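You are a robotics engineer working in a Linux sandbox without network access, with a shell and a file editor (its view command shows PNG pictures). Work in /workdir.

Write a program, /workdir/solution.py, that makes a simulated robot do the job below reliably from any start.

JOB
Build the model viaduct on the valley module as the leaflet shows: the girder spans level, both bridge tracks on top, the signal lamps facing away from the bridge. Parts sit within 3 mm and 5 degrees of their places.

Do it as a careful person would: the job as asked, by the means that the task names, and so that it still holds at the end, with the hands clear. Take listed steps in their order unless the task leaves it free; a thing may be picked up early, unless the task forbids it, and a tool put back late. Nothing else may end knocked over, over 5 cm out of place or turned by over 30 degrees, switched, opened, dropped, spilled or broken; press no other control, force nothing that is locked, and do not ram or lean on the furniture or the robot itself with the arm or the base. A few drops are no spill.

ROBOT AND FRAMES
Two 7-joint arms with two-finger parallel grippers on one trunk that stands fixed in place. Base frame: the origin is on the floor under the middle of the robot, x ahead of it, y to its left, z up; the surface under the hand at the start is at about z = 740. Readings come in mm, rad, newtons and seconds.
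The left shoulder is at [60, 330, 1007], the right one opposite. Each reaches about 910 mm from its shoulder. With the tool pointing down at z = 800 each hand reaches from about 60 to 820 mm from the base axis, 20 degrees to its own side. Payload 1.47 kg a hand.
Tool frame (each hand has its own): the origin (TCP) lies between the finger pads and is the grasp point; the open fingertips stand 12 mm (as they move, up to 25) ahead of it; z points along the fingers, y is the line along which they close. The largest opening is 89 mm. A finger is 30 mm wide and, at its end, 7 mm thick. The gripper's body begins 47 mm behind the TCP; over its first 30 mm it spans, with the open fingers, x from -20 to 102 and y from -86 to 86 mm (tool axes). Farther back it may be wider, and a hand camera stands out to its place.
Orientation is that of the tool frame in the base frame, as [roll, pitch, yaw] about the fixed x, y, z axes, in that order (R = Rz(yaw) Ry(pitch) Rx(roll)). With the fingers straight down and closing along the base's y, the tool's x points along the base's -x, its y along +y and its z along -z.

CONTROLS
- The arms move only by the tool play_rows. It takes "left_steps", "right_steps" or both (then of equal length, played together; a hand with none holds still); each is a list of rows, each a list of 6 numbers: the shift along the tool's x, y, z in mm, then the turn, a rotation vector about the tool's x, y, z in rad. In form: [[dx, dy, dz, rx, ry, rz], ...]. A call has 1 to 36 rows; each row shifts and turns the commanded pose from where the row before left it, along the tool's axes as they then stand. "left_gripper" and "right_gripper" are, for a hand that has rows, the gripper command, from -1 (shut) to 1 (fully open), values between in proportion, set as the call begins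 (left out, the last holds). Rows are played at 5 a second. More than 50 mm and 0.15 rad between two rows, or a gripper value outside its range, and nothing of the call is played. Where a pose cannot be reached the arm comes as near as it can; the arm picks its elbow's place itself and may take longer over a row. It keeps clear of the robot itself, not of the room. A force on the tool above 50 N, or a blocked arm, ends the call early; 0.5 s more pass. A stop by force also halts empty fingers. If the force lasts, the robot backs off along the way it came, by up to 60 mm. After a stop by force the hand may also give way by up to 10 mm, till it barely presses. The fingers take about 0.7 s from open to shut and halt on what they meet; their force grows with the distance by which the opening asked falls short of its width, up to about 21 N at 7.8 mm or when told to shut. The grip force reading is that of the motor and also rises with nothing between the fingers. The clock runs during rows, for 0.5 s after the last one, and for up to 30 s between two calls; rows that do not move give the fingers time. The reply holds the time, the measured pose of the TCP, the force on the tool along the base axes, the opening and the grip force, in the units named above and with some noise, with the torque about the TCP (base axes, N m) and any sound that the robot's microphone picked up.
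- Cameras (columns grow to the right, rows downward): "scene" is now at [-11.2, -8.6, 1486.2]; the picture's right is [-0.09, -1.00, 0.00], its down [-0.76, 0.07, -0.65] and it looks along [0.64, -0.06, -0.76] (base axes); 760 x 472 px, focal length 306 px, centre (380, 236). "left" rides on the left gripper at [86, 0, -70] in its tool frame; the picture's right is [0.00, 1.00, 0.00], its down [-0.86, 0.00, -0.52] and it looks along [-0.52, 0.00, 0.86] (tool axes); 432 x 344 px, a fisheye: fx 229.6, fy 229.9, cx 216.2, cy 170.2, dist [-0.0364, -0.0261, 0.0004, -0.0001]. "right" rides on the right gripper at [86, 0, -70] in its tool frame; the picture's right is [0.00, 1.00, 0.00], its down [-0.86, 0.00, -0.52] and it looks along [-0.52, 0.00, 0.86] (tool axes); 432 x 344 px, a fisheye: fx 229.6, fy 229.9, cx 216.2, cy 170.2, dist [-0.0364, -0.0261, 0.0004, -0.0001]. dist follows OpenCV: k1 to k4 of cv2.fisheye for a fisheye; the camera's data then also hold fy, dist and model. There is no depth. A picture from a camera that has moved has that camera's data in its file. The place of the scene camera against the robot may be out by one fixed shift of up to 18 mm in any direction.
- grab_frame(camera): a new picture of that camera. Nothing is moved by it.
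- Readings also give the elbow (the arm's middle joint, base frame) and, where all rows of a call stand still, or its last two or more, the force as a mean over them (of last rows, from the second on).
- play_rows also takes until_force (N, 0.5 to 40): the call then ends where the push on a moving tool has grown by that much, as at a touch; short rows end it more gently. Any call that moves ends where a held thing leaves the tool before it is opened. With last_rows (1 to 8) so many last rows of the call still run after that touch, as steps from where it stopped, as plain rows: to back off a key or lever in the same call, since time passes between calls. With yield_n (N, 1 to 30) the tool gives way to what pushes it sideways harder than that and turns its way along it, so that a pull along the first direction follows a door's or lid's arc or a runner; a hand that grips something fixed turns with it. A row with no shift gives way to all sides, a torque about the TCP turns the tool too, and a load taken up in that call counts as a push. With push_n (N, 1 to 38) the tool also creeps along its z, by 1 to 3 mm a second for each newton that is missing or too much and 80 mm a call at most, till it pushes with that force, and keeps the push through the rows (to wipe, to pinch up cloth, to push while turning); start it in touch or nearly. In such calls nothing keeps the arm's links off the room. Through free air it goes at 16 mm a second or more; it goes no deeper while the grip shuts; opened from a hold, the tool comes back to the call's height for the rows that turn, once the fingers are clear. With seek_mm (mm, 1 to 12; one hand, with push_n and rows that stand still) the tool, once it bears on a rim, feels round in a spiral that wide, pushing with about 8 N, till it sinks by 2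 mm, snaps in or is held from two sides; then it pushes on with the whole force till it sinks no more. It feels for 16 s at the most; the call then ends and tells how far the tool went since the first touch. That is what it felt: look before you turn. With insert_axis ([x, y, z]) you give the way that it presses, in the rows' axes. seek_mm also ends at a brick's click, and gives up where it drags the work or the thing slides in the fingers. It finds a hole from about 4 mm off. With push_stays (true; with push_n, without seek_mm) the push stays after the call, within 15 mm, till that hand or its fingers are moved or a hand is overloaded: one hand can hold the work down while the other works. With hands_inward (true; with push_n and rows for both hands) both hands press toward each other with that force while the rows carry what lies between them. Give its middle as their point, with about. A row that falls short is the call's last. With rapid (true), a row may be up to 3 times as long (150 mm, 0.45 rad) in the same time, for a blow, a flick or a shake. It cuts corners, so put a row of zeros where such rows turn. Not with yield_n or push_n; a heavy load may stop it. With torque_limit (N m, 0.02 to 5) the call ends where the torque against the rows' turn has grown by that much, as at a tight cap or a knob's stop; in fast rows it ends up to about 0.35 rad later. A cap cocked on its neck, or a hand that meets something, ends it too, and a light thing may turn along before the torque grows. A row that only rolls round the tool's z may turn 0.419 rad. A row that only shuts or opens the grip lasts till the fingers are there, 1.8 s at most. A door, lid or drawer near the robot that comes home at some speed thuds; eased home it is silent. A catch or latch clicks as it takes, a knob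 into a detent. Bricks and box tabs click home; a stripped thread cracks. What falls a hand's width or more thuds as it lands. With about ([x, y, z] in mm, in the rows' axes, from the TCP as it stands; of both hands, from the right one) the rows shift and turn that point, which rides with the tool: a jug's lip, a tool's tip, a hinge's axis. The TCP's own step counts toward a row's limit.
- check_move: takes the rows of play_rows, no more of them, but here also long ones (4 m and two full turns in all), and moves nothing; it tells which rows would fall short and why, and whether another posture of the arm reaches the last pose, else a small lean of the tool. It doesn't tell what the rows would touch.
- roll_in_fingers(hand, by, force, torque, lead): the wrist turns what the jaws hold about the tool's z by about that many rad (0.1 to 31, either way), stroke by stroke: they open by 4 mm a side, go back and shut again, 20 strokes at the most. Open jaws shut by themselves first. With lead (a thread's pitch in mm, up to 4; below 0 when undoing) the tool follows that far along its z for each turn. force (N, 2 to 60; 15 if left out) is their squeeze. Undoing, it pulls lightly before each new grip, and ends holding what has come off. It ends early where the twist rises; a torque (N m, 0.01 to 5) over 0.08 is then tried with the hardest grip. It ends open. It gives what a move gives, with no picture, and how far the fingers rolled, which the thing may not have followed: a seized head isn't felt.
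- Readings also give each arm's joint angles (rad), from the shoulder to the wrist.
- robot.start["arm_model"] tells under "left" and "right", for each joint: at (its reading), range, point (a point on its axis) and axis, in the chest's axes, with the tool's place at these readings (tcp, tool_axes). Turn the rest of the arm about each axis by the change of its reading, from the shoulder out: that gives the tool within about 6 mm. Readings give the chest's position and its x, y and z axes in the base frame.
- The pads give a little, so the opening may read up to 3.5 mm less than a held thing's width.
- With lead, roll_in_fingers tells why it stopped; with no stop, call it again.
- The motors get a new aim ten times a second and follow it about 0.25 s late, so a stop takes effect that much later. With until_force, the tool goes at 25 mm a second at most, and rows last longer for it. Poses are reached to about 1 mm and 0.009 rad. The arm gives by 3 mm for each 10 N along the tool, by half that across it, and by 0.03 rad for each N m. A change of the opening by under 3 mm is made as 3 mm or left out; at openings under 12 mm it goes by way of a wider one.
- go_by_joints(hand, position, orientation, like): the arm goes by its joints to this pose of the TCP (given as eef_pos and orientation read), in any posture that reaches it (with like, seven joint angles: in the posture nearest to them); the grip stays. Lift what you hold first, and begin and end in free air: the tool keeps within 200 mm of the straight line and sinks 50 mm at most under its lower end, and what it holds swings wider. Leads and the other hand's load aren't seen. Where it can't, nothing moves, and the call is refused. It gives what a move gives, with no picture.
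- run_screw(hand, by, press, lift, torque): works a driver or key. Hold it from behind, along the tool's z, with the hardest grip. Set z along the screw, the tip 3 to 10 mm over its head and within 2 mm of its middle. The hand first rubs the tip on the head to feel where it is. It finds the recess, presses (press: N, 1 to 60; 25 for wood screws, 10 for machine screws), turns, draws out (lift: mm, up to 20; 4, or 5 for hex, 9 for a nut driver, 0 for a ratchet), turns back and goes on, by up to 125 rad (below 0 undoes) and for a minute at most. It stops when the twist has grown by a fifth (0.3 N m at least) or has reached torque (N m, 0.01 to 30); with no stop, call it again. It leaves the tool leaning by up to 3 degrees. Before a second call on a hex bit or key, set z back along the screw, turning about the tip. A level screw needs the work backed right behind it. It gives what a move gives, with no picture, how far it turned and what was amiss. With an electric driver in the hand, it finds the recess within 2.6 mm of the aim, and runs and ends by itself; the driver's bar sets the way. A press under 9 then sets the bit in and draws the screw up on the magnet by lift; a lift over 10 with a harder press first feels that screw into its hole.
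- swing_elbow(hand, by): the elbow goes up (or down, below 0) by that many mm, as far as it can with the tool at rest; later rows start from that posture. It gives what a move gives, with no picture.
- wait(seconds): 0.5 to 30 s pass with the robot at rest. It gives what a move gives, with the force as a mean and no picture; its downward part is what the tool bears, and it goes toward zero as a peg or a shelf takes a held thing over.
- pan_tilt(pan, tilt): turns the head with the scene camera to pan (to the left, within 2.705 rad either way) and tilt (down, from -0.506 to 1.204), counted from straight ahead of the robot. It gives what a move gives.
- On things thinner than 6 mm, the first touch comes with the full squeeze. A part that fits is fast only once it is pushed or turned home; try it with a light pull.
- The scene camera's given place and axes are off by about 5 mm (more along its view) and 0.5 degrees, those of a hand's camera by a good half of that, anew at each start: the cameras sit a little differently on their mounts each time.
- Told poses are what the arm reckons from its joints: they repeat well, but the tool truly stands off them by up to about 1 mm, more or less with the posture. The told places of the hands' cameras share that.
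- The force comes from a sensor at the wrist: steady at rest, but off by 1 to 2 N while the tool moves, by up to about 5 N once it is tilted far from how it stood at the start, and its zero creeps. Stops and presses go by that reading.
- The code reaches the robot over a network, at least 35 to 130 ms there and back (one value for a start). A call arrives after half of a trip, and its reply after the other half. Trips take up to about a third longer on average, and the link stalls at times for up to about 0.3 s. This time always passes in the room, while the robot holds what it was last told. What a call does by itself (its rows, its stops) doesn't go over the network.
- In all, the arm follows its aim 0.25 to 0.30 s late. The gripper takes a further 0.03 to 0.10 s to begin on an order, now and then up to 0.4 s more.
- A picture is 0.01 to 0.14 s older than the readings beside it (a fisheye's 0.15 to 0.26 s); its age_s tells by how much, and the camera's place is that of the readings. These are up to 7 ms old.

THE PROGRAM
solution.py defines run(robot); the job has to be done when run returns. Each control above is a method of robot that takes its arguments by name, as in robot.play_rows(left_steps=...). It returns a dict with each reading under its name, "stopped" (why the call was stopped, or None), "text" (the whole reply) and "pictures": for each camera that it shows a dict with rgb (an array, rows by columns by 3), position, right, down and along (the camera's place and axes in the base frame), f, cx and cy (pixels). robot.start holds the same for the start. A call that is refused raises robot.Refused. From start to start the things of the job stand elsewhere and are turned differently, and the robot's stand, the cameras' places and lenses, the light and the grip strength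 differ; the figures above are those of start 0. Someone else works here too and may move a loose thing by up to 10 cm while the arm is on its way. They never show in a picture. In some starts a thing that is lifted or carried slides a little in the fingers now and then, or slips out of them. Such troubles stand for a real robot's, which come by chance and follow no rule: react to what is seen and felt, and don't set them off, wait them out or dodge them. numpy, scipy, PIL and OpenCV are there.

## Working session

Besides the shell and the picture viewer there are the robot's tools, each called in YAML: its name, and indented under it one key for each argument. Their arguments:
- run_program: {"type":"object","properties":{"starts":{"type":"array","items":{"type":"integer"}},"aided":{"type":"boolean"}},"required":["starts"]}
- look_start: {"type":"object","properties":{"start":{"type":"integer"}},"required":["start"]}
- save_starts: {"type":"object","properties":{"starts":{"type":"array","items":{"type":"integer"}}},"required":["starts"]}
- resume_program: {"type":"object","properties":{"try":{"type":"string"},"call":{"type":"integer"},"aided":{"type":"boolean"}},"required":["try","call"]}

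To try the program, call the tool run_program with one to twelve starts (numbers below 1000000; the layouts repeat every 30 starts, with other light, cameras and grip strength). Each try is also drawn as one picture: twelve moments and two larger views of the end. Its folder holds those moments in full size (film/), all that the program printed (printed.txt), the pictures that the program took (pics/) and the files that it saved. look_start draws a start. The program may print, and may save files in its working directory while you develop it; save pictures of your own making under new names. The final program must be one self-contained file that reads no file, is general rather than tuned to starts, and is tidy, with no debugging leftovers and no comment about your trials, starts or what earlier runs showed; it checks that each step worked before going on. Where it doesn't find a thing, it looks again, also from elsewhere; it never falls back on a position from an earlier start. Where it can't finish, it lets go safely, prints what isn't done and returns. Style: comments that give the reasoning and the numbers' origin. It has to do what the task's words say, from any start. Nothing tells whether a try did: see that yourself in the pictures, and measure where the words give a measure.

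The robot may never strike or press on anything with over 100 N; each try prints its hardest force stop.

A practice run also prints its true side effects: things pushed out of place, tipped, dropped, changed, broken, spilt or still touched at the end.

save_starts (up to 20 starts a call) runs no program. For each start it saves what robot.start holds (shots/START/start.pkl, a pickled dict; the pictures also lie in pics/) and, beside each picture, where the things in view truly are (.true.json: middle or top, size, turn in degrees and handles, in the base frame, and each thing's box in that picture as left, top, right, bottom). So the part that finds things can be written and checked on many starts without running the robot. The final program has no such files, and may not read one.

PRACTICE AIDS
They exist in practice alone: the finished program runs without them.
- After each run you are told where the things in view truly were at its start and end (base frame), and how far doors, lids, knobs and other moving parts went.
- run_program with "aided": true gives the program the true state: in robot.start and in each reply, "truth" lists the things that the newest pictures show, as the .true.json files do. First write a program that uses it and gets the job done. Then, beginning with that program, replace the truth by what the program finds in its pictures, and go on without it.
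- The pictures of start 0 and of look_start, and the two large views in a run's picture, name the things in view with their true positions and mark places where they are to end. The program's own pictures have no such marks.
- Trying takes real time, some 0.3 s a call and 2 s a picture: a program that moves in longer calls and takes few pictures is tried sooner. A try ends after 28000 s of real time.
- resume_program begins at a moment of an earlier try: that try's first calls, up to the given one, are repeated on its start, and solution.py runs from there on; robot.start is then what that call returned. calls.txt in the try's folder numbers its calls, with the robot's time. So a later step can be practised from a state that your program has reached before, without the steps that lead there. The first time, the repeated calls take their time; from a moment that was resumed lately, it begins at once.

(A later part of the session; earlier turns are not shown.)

run_program:
  starts: [137,138,139,140,141,142,143,144,145,146]

```text
start 137: the program ran to its end; ended at 866 s after 566 calls; force stops 0; side effects: none; picture: runs/053_start137/film.png
truly, at the start (base frame, mm): short stone pier middle [425.0, -384.0, 774.0], turned 61.0 degrees; tall stone pier middle [567.0, 191.0, 790.0], turned -108.0 degrees; medium stone pier middle [665.0, 187.0, 782.0], turned -81.0 degrees; stone abutment middle [444.0, 264.0, 770.0], turned 32.0 degrees; bridge track middle [409.0, 5.0, 745.0], turned -88.0 degrees; track signal middle [509.0, 171.0, 781.0], turned 173.0 degrees; stone abutment middle [713.0, -376.0, 770.0], turned 6.0 degrees; bridge track middle [416.0, -205.0, 745.0], turned 81.0 degrees; track signal middle [496.0, -384.0, 781.0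], turned 162.0 degrees; girder span middle [470.0, 75.0, 750.0], turned -79.0 degrees; girder span middle [510.0, -40.0, 750.0], turned -81.0 degrees; girder span middle [484.0, -184.0, 750.0], turned -77.0 degrees; girder span middle [645.0, -414.0, 750.0], turned 123.0 degrees; valley module middle [597.0, -90.0, 808.0], turned -90.0 degrees; green plug middle [428.0, -540.0, 746.0], turned -90.0 degrees; wheelset middle [480.0, 324.0, 754.0], turned -90.0 degrees
truly, at the end (base frame, mm): short stone pier middle [597.0, -3.0, 820.0], turned 90.0 degrees; tall stone pier middle [597.0, -90.0, 804.0], turned -90.0 degrees; medium stone pier middle [597.0, -179.0, 812.0], turned -90.0 degrees; stone abutment middle [597.0, 86.0, 842.0], turned 90.0 degrees; bridge track middle [598.0, -2.0, 868.0], turned -90.0 degrees; track signal middle [564.0, 119.0, 909.0], turned 90.0 degrees; stone abutment middle [597.0, -266.0, 842.0], turned -90.0 degrees; bridge track middle [597.0, -179.0, 868.0], turned 90.0 degrees; track signal middle [630.0, -299.0, 909.0], turned -89.0 degrees; girder span middle [597.0, 42.0, 858.0], turned -90.0 degrees; girder span middle [597.0, -46.0, 858.0], turned -90.0 degrees; girder span middle [597.0, -134.0, 858.0], turned -90.0 degrees; girder span middle [597.0, -222.0, 858.0], turned 90.0 degrees; green lead middle [314.0, -569.0, 743.0]; green plug middle [428.0, -540.0, 746.0], turned -90.0 degrees; wheelset middle [480.0, 456.0, 754.0], turned -90.0 degrees

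start 138: the program ran to its end; ended at 874 s after 572 calls; force stops 0; side effects: none; picture: runs/053_start138/film.png
truly, at the start (base frame, mm): short stone pier middle [483.0, -425.0, 774.0], turned -82.0 degrees; tall stone pier middle [677.0, 130.0, 790.0], turned -99.0 degrees; medium stone pier middle [616.0, 165.0, 782.0], turned -88.0 degrees; stone abutment middle [513.0, 160.0, 770.0], turned -145.0 degrees; bridge track middle [472.0, -50.0, 745.0], turned -84.0 degrees; track signal middle [566.0, 163.0, 781.0], turned 162.0 degrees; stone abutment middle [678.0, -432.0, 770.0], turned 167.0 degrees; bridge track middle [478.0, -248.0, 745.0], turned -98.0 degrees; track signal middle [553.0, -430.0, 781.0], turned -170.0 degrees; girder span middle [744.0, 195.0, 750.0], turned 162.0 degrees; girder span middle [544.0, -11.0, 750.0], turned 82.0 degrees; girder span middle [551.0, -175.0, 750.0], turned -97.0 degrees; girder span middle [547.0, -333.0, 750.0], turned -87.0 degrees; green plug middle [478.0, -590.0, 746.0], turned -90.0 degrees; green lead middle [365.0, -619.0, 743.0]; wheelset middle [530.0, 275.0, 754.0], turned -90.0 degrees
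truly, at the end (base frame, mm): short stone pier middle [647.0, -52.0, 820.0], turned -90.0 degrees; tall stone pier middle [647.0, -140.0, 804.0], turned -90.0 degrees; medium stone pier middle [647.0, -228.0, 812.0], turned -90.0 degrees; stone abutment middle [647.0, 36.0, 842.0], turned 90.0 degrees; bridge track middle [648.0, -51.0, 868.0], turned -90.0 degrees; track signal middle [614.0, 69.0, 909.0], turned 89.0 degrees; stone abutment middle [647.0, -316.0, 842.0], turned -90.0 degrees; bridge track middle [647.0, -229.0, 868.0], turned -90.0 degrees; track signal middle [680.0, -349.0, 909.0], turned -89.0 degrees; girder span middle [647.0, -8.0, 858.0], turned 90.0 degrees; girder span middle [647.0, -96.0, 858.0], turned 90.0 degrees; girder span middle [647.0, -184.0, 858.0], turned -90.0 degrees; girder span middle [647.0, -272.0, 858.0], turned -90.0 degrees; green lead middle [365.0, -619.0, 743.0]; green plug middle [478.0, -590.0, 746.0], turned -90.0 degrees; wheelset middle [530.0, 407.0, 754.0], turned -90.0 degrees

start 139: the program ran to its end; ended at 1049 s after 676 calls; force stops 0; side effects: none; picture: runs/053_start139/film.png
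truly, at the start (base frame, mm): short stone pier middle [489.0, -346.0, 774.0], turned 138.0 degrees; tall stone pier middle [563.0, 201.0, 790.0], turned 15.0 degrees; medium stone pier middle [655.0, 276.0, 782.0], turned 45.0 degrees; stone abutment middle [780.0, 294.0, 770.0], turned 81.0 degrees; bridge track middle [489.0, 58.0, 745.0], turned -83.0 degrees; track signal middle [506.0, 206.0, 781.0], turned -143.0 degrees; stone abutment middle [636.0, -319.0, 770.0], turned -86.0 degrees; bridge track middle [473.0, -148.0, 745.0], turned -74.0 degrees; track signal middle [556.0, -317.0, 781.0], turned -155.0 degrees; girder span middle [549.0, 280.0, 750.0], turned -17.0 degrees; girder span middle [555.0, 35.0, 750.0], turned -96.0 degrees; girder span middle [549.0, -89.0, 750.0], turned -93.0 degrees; girder span middle [544.0, -226.0, 750.0], turned -88.0 degrees; valley module middle [647.0, -40.0, 808.0], turned -90.0 degrees
truly, at the end (base frame, mm): short stone pier middle [647.0, 48.0, 820.0], turned -90.0 degrees; tall stone pier middle [647.0, -40.0, 804.0], turned 90.0 degrees; medium stone pier middle [647.0, -128.0, 812.0], turned 90.0 degrees; stone abutment middle [647.0, 135.0, 842.0], turned 90.0 degrees; bridge track middle [647.0, 48.0, 868.0], turned -90.0 degrees; track signal middle [614.0, 169.0, 909.0], turned 90.0 degrees; stone abutment middle [647.0, -216.0, 842.0], turned -90.0 degrees; bridge track middle [647.0, -129.0, 868.0], turned -90.0 degrees; track signal middle [680.0, -250.0, 909.0], turned -89.0 degrees; girder span middle [648.0, 92.0, 858.0], turned -90.0 degrees; girder span middle [647.0, 4.0, 858.0], turned -90.0 degrees; girder span middle [647.0, -84.0, 858.0], turned -90.0 degrees; girder span middle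 [647.0, -172.0, 858.0], turned -90.0 degrees; green lead middle [364.0, -519.0, 743.0]; green plug middle [478.0, -490.0, 746.0], turned -90.0 degrees; green plug middle [478.0, -548.0, 746.0], turned -90.0 degrees
the girder span has been moved

start 140: the program ran to its end; ended at 916 s after 588 calls; force stops 0; side effects: none; picture: runs/053_start140/film.png
truly, at the start (base frame, mm): short stone pier middle [660.0, -324.0, 774.0], turned -74.0 degrees; tall stone pier middle [517.0, 251.0, 790.0], turned -10.0 degrees; medium stone pier middle [597.0, 306.0, 782.0], turned 140.0 degrees; stone abutment middle [545.0, 141.0, 770.0], turned -21.0 degrees; bridge track middle [468.0, 68.0, 745.0], turned -93.0 degrees; track signal middle [517.0, 84.0, 781.0], turned 150.0 degrees; stone abutment middle [478.0, -389.0, 770.0], turned 16.0 degrees; bridge track middle [467.0, -167.0, 745.0], turned -95.0 degrees; track signal middle [475.0, -325.0, 781.0], turned 172.0 degrees; girder span middle [681.0, 262.0, 750.0], turned -26.0 degrees; girder span middle [540.0, -61.0, 750.0], turned 103.0 degrees; girder span middle [602.0, -395.0, 750.0], turned 176.0 degrees; girder span middle [540.0, -305.0, 750.0], turned -106.0 degrees; green plug middle [478.0, -490.0, 746.0], turned -90.0 degrees; green lead middle [364.0, -519.0, 743.0]; green plug middle [478.0, -548.0, 746.0], turned -90.0 degrees
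truly, at the end (base frame, mm): short stone pier middle [647.0, 47.0, 820.0], turned -90.0 degrees; tall stone pier middle [647.0, -41.0, 804.0], turned -90.0 degrees; medium stone pier middle [647.0, -128.0, 812.0], turned -90.0 degrees; stone abutment middle [647.0, 135.0, 842.0], turned 90.0 degrees; bridge track middle [648.0, 48.0, 868.0], turned 90.0 degrees; track signal middle [614.0, 168.0, 909.0], turned 90.0 degrees; stone abutment middle [647.0, -216.0, 842.0], turned -90.0 degrees; bridge track middle [647.0, -129.0, 868.0], turned -90.0 degrees; track signal middle [680.0, -250.0, 909.0], turned -90.0 degrees; girder span middle [647.0, 91.0, 858.0], turned -90.0 degrees; girder span middle [647.0, 4.0, 858.0], turned 90.0 degrees; girder span middle [647.0, -172.0, 858.0], turned 90.0 degrees; girder span middle [647.0, -84.0, 858.0], turned -90.0 degrees; green lead middle [364.0, -519.0, 743.0]; green plug middle [478.0, -490.0, 746.0], turned -90.0 degrees; green plug middle [478.0, -548.0, 746.0], turned -90.0 degrees

start 141: the program ran to its end; ended at 999 s after 655 calls; force stops 0; side effects: none; picture: runs/053_start141/film.png
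truly, at the start (base frame, mm): short stone pier middle [592.0, -304.0, 774.0], turned 5.0 degrees; tall stone pier middle [687.0, 215.0, 790.0], turned -88.0 degrees; medium stone pier middle [616.0, 234.0, 782.0], turned -48.0 degrees; stone abutment middle [508.0, -54.0, 770.0], turned -38.0 degrees; bridge track middle [456.0, 75.0, 745.0], turned -90.0 degrees; track signal middle [512.0, 244.0, 781.0], turned 144.0 degrees; stone abutment middle [542.0, -325.0, 770.0], turned 178.0 degrees; bridge track middle [437.0, -139.0, 745.0], turned -92.0 degrees; track signal middle [505.0, -339.0, 781.0], turned 180.0 degrees; girder span middle [728.0, 304.0, 750.0], turned -26.0 degrees; girder span middle [531.0, 305.0, 750.0], turned -160.0 degrees; girder span middle [710.0, -344.0, 750.0], turned -141.0 degrees; girder span middle [500.0, -173.0, 750.0], turned -91.0 degrees; valley module middle [597.0, -40.0, 808.0], turned -90.0 degrees; viaduct leaflet middle [732.0, -40.0, 885.0], turned -90.0 degrees; wheelset middle [480.0, 374.0, 754.0], turned -90.0 degrees
truly, at the end (base frame, mm): short stone pier middle [597.0, 48.0, 820.0], turned -90.0 degrees; tall stone pier middle [597.0, -40.0, 804.0], turned -90.0 degrees; medium stone pier middle [597.0, -128.0, 812.0], turned 90.0 degrees; stone abutment middle [597.0, 136.0, 842.0], turned 90.0 degrees; bridge track middle [598.0, 48.0, 868.0], turned -90.0 degrees; track signal middle [564.0, 169.0, 909.0], turned 90.0 degrees; stone abutment middle [597.0, -216.0, 842.0], turned -90.0 degrees; bridge track middle [597.0, -129.0, 868.0], turned -90.0 degrees; track signal middle [630.0, -249.0, 909.0], turned -90.0 degrees; girder span middle [597.0, 4.0, 858.0], turned -90.0 degrees; girder span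 middle [598.0, 91.0, 858.0], turned -90.0 degrees; girder span middle [597.0, -172.0, 858.0], turned -90.0 degrees; girder span middle [597.0, -84.0, 858.0], turned -90.0 degrees; green lead middle [314.0, -519.0, 743.0]; green plug middle [428.0, -490.0, 746.0], turned -90.0 degrees; green plug middle [428.0, -548.0, 746.0], turned -90.0 degrees
the girder span has been moved

start 142: the program ran to its end; ended at 950 s after 627 calls; force stops 0; side effects: none; picture: runs/053_start142/film.png
truly, at the start (base frame, mm): short stone pier middle [662.0, -422.0, 774.0], turned 52.0 degrees; tall stone pier middle [507.0, 144.0, 790.0], turned 48.0 degrees; medium stone pier middle [650.0, 194.0, 782.0], turned 29.0 degrees; stone abutment middle [566.0, 142.0, 770.0], turned -175.0 degrees; bridge track middle [458.0, -42.0, 745.0], turned -89.0 degrees; track signal middle [511.0, 47.0, 781.0], turned 174.0 degrees; stone abutment middle [592.0, -438.0, 770.0], turned -98.0 degrees; bridge track middle [477.0, -237.0, 745.0], turned -98.0 degrees; track signal middle [457.0, -351.0, 781.0], turned 170.0 degrees; girder span middle [559.0, 44.0, 750.0], turned -87.0 degrees; girder span middle [519.0, -79.0, 750.0], turned -87.0 degrees; girder span middle [543.0, -264.0, 750.0], turned -93.0 degrees; girder span middle [492.0, -463.0, 750.0], turned 52.0 degrees; valley module middle [647.0, -140.0, 808.0], turned -90.0 degrees; wheelset middle [530.0, 275.0, 754.0], turned -90.0 degrees; wheelset middle [530.0, 319.0, 754.0], turned -90.0 degrees
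truly, at the end (base frame, mm): short stone pier middle [647.0, -52.0, 820.0], turned 90.0 degrees; tall stone pier middle [647.0, -140.0, 804.0], turned 90.0 degrees; medium stone pier middle [647.0, -228.0, 812.0], turned -90.0 degrees; stone abutment middle [647.0, 36.0, 842.0], turned 90.0 degrees; bridge track middle [647.0, -51.0, 868.0], turned -90.0 degrees; track signal middle [614.0, 69.0, 909.0], turned 91.0 degrees; stone abutment middle [647.0, -316.0, 842.0], turned -90.0 degrees; bridge track middle [647.0, -229.0, 868.0], turned -90.0 degrees; track signal middle [680.0, -349.0, 909.0], turned -91.0 degrees; girder span middle [647.0, -8.0, 858.0], turned -90.0 degrees; girder span middle [647.0, -95.0, 858.0], turned -90.0 degrees; girder span middle [647.0, -184.0, 858.0], turned -90.0 degrees; girder span middle [647.0, -272.0, 858.0], turned 90.0 degrees; green lead middle [365.0, -619.0, 743.0]; green plug middle [478.0, -590.0, 746.0], turned -90.0 degrees; wheelset middle [530.0, 407.0, 754.0], turned -90.0 degrees

start 143: the program ran to its end; ended at 953 s after 594 calls; force stops 0; side effects: none; picture: runs/053_start143/film.png
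truly, at the start (base frame, mm): short stone pier middle [581.0, -381.0, 774.0], turned -76.0 degrees; tall stone pier middle [546.0, 294.0, 790.0], turned 150.0 degrees; medium stone pier middle [618.0, 217.0, 782.0], turned -96.0 degrees; stone abutment middle [463.0, 282.0, 770.0], turned -28.0 degrees; bridge track middle [485.0, 70.0, 745.0], turned -98.0 degrees; track signal middle [545.0, 113.0, 781.0], turned -156.0 degrees; stone abutment middle [803.0, -325.0, 770.0], turned -127.0 degrees; bridge track middle [487.0, -130.0, 745.0], turned -89.0 degrees; track signal middle [484.0, -296.0, 781.0], turned 170.0 degrees; girder span middle [559.0, 188.0, 750.0], turned -78.0 degrees; girder span middle [543.0, 33.0, 750.0], turned -91.0 degrees; girder span middle [555.0, -106.0, 750.0], turned -95.0 degrees; girder span middle [559.0, -234.0, 750.0], turned -93.0 degrees; valley module middle [647.0, -40.0, 808.0], turned -90.0 degrees; green plug middle [478.0, -490.0, 746.0], turned -90.0 degrees; green lead middle [364.0, -519.0, 743.0]
truly, at the end (base frame, mm): short stone pier middle [647.0, 47.0, 820.0], turned 90.0 degrees; tall stone pier middle [647.0, -40.0, 804.0], turned -90.0 degrees; medium stone pier middle [647.0, -128.0, 812.0], turned -90.0 degrees; stone abutment middle [647.0, 135.0, 842.0], turned 90.0 degrees; bridge track middle [648.0, 48.0, 868.0], turned -90.0 degrees; track signal middle [614.0, 169.0, 909.0], turned 91.0 degrees; stone abutment middle [647.0, -216.0, 842.0], turned -90.0 degrees; bridge track middle [648.0, -129.0, 868.0], turned -90.0 degrees; track signal middle [680.0, -250.0, 909.0], turned -91.0 degrees; girder span middle [647.0, 91.0, 858.0], turned -90.0 degrees; girder span middle [647.0, 4.0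, 858.0], turned -90.0 degrees; girder span middle [648.0, -84.0, 858.0], turned 90.0 degrees; girder span middle [647.0, -172.0, 858.0], turned -90.0 degrees; green lead middle [364.0, -519.0, 743.0]; green plug middle [478.0, -490.0, 746.0], turned -90.0 degrees; green plug middle [478.0, -548.0, 746.0], turned -90.0 degrees

start 144: the program ran to its end; ended at 1000 s after 647 calls; force stops 0; side effects: none; picture: runs/053_start144/film.png
truly, at the start (base frame, mm): short stone pier middle [426.0, -361.0, 774.0], turned -57.0 degrees; tall stone pier middle [507.0, 215.0, 790.0], turned 13.0 degrees; medium stone pier middle [722.0, 300.0, 782.0], turned -94.0 degrees; stone abutment middle [491.0, 156.0, 770.0], turned -170.0 degrees; bridge track middle [419.0, 65.0, 745.0], turned 91.0 degrees; track signal middle [522.0, 105.0, 781.0], turned -177.0 degrees; stone abutment middle [602.0, -376.0, 770.0], turned -64.0 degrees; bridge track middle [440.0, -146.0, 745.0], turned -95.0 degrees; track signal middle [420.0, -301.0, 781.0], turned 154.0 degrees; girder span middle [522.0, 300.0, 750.0], turned 25.0 degrees; girder span middle [501.0, 21.0, 750.0], turned 72.0 degrees; girder span middle [508.0, -149.0, 750.0], turned -91.0 degrees; girder span middle [526.0, -332.0, 750.0], turned 72.0 degrees; valley module middle [597.0, -40.0, 808.0], turned -90.0 degrees; wheelset middle [480.0, 374.0, 754.0], turned -90.0 degrees; viaduct leaflet middle [732.0, -40.0, 885.0], turned -90.0 degrees
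truly, at the end (base frame, mm): short stone pier middle [597.0, 48.0, 820.0], turned -90.0 degrees; tall stone pier middle [597.0, -41.0, 804.0], turned -90.0 degrees; medium stone pier middle [597.0, -128.0, 812.0], turned -90.0 degrees; stone abutment middle [597.0, 135.0, 842.0], turned 90.0 degrees; bridge track middle [598.0, 48.0, 868.0], turned 90.0 degrees; track signal middle [564.0, 169.0, 909.0], turned 89.0 degrees; stone abutment middle [597.0, -216.0, 842.0], turned -90.0 degrees; bridge track middle [597.0, -129.0, 868.0], turned -90.0 degrees; track signal middle [630.0, -250.0, 909.0], turned -91.0 degrees; girder span middle [597.0, 92.0, 858.0], turned 90.0 degrees; girder span middle [597.0, 4.0, 858.0], turned 90.0 degrees; girder span middle [597.0, -84.0, 858.0], turned -90.0 degrees; girder span middle [597.0, -172.0, 858.0], turned 90.0 degrees; green lead middle [314.0, -519.0, 743.0]; green plug middle [428.0, -490.0, 746.0], turned -90.0 degrees; green plug middle [428.0, -548.0, 746.0], turned -90.0 degrees
the girder span has been moved

start 145: the program ran to its end; ended at 823 s after 542 calls; force stops 0; side effects: none; picture: runs/053_start145/film.png
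truly, at the start (base frame, mm): short stone pier middle [546.0, -180.0, 774.0], turned -125.0 degrees; tall stone pier middle [700.0, 255.0, 790.0], turned -12.0 degrees; medium stone pier middle [549.0, 192.0, 782.0], turned 102.0 degrees; stone abutment middle [586.0, 307.0, 770.0], turned -35.0 degrees; bridge track middle [493.0, 58.0, 745.0], turned -92.0 degrees; track signal middle [551.0, 147.0, 781.0], turned -156.0 degrees; stone abutment middle [525.0, -390.0, 770.0], turned -44.0 degrees; bridge track middle [475.0, -144.0, 745.0], turned -84.0 degrees; track signal middle [462.0, -296.0, 781.0], turned -156.0 degrees; girder span middle [772.0, 323.0, 750.0], turned 170.0 degrees; girder span middle [550.0, 43.0, 750.0], turned -89.0 degrees; girder span middle [691.0, -375.0, 750.0], turned -56.0 degrees; girder span middle [537.0, -317.0, 750.0], turned 180.0 degrees; wheelset middle [530.0, 374.0, 754.0], turned -90.0 degrees; valley module middle [647.0, -40.0, 808.0], turned -90.0 degrees; wheelset middle [530.0, 418.0, 754.0], turned -90.0 degrees
truly, at the end (base frame, mm): short stone pier middle [647.0, 48.0, 820.0], turned -90.0 degrees; tall stone pier middle [647.0, -40.0, 804.0], turned -90.0 degrees; medium stone pier middle [647.0, -128.0, 812.0], turned 90.0 degrees; stone abutment middle [647.0, 136.0, 842.0], turned 90.0 degrees; bridge track middle [647.0, 49.0, 868.0], turned -90.0 degrees; track signal middle [614.0, 169.0, 909.0], turned 89.0 degrees; stone abutment middle [647.0, -216.0, 842.0], turned -90.0 degrees; bridge track middle [647.0, -129.0, 868.0], turned -90.0 degrees; track signal middle [680.0, -249.0, 909.0], turned -91.0 degrees; girder span middle [647.0, 92.0, 858.0], turned 90.0 degrees; girder span middle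 [647.0, 4.0, 858.0], turned -90.0 degrees; girder span middle [647.0, -172.0, 858.0], turned -90.0 degrees; girder span middle [647.0, -84.0, 858.0], turned -90.0 degrees; green lead middle [364.0, -519.0, 743.0]; green plug middle [478.0, -490.0, 746.0], turned -90.0 degrees; green plug middle [478.0, -548.0, 746.0], turned -90.0 degrees

start 146: the program ran to its end; ended at 2154 s after 1153 calls; force stops 0; side effects: none; picture: runs/053_start146/film.png
truly, at the start (base frame, mm): short stone pier middle [650.0, -331.0, 774.0], turned 98.0 degrees; tall stone pier middle [567.0, 256.0, 790.0], turned -132.0 degrees; medium stone pier middle [739.0, 222.0, 782.0], turned 158.0 degrees; stone abutment middle [636.0, 270.0, 770.0], turned 132.0 degrees; bridge track middle [468.0, 60.0, 745.0], turned -88.0 degrees; track signal middle [509.0, 176.0, 781.0], turned 172.0 degrees; stone abutment middle [585.0, -362.0, 770.0], turned -128.0 degrees; bridge track middle [481.0, -140.0, 745.0], turned -91.0 degrees; track signal middle [456.0, -276.0, 781.0], turned -154.0 degrees; girder span middle [556.0, 138.0, 750.0], turned -83.0 degrees; girder span middle [554.0, 0.0, 750.0], turned -90.0 degrees; girder span middle [545.0, -229.0, 750.0], turned -116.0 degrees; girder span middle [497.0, -361.0, 750.0], turned -99.0 degrees; valley module middle [647.0, -40.0, 808.0], turned -90.0 degrees
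truly, at the end (base frame, mm): short stone pier middle [637.0, 91.0, 813.0], turned 90.0 degrees; tall stone pier middle [567.0, 255.0, 790.0], turned -129.0 degrees; medium stone pier middle [739.0, 222.0, 782.0], turned 158.0 degrees; stone abutment middle [710.0, 131.0, 772.0], turned -1.0 degrees; bridge track middle [468.0, 60.0, 745.0], turned -88.0 degrees; track signal middle [509.0, 176.0, 781.0], turned 172.0 degrees; stone abutment middle [647.0, -216.0, 842.0], turned -90.0 degrees; bridge track middle [481.0, -140.0, 745.0], turned -91.0 degrees; track signal middle [456.0, -276.0, 781.0], turned -154.0 degrees; girder span middle [556.0, 138.0, 750.0], turned -83.0 degrees; girder span middle [554.0, 0.0, 750.0], turned -90.0 degrees; girder span middle [545.0, -229.0, 750.0], turned -116.0 degrees; girder span middle [497.0, -361.0, 750.0], turned -99.0 degrees; green lead middle [364.0, -519.0, 743.0]; green plug middle [478.0, -490.0, 746.0], turned -90.0 degrees; green plug middle [478.0, -548.0, 746.0], turned -90.0 degrees
the abutment slipped out of the fingers
the short pier slipped out of the fingers
the girder span has been moved
the girder span has been moved
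the tall pier has been moved
the medium pier has been moved
the girder span has been moved
no abutment was found
no abutment was found
no abutment was found
Not done: step 1 (abutment).
Not done: step 3 (short pier).
Not done: step 4 (tall pier).
Not done: step 5 (medium pier).
Not done: step 6 (girder span).
Not done: step 7 (girder span).
Not done: step 8 (girder span).
Not done: step 9 (girder span).
Not done: step 10 (bridge track).
Not done: step 11 (bridge track).
Not done: step 12 (signal).
Not done: step 13 (signal).
```

```bash
cd /workdir && cmp solution.py final_c.py && echo same
```

```text
same
```

View /workdir/runs/053_start146/film.png

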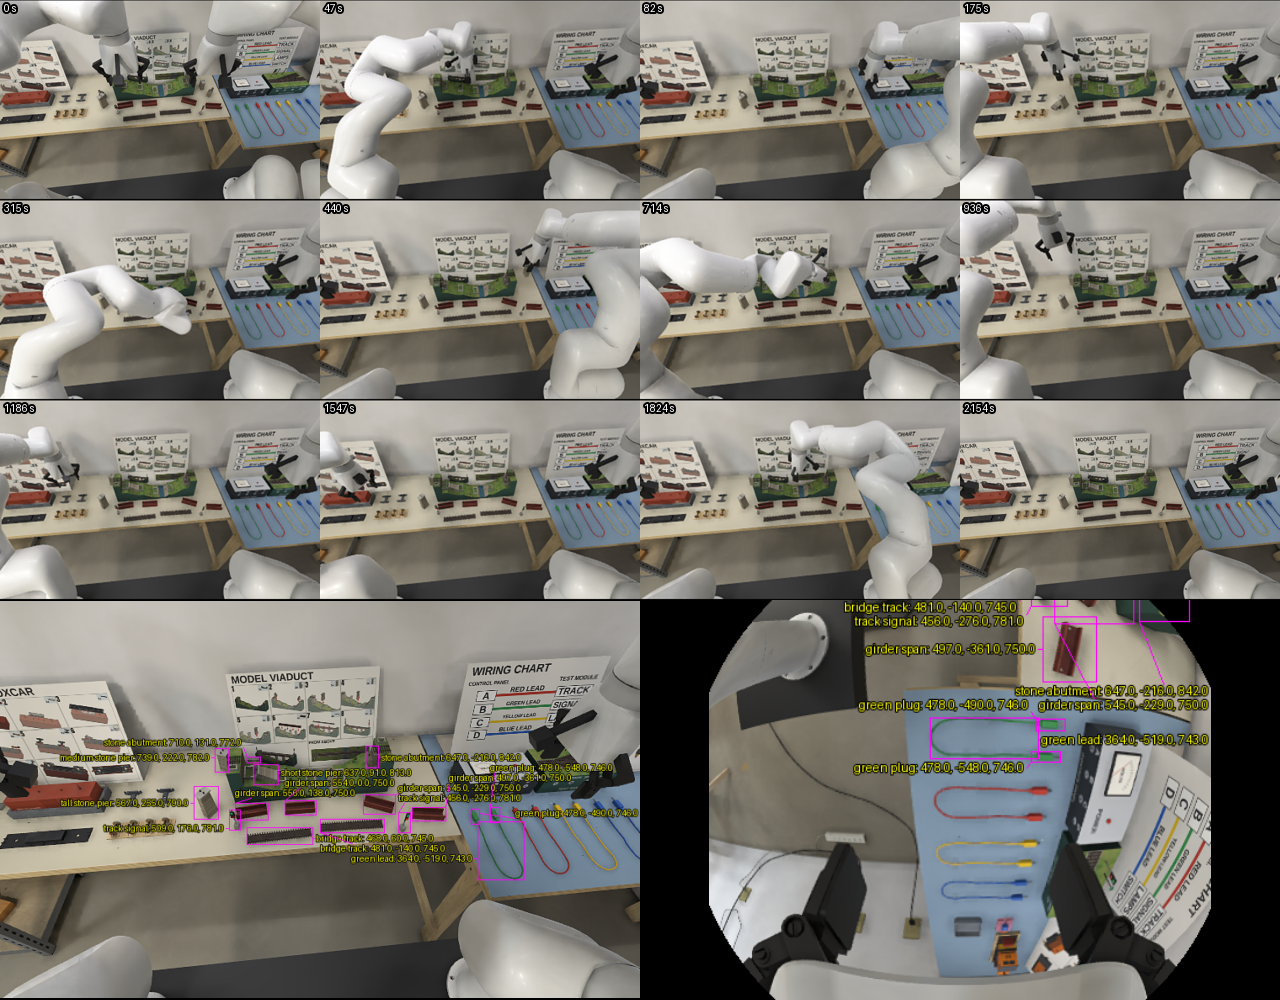

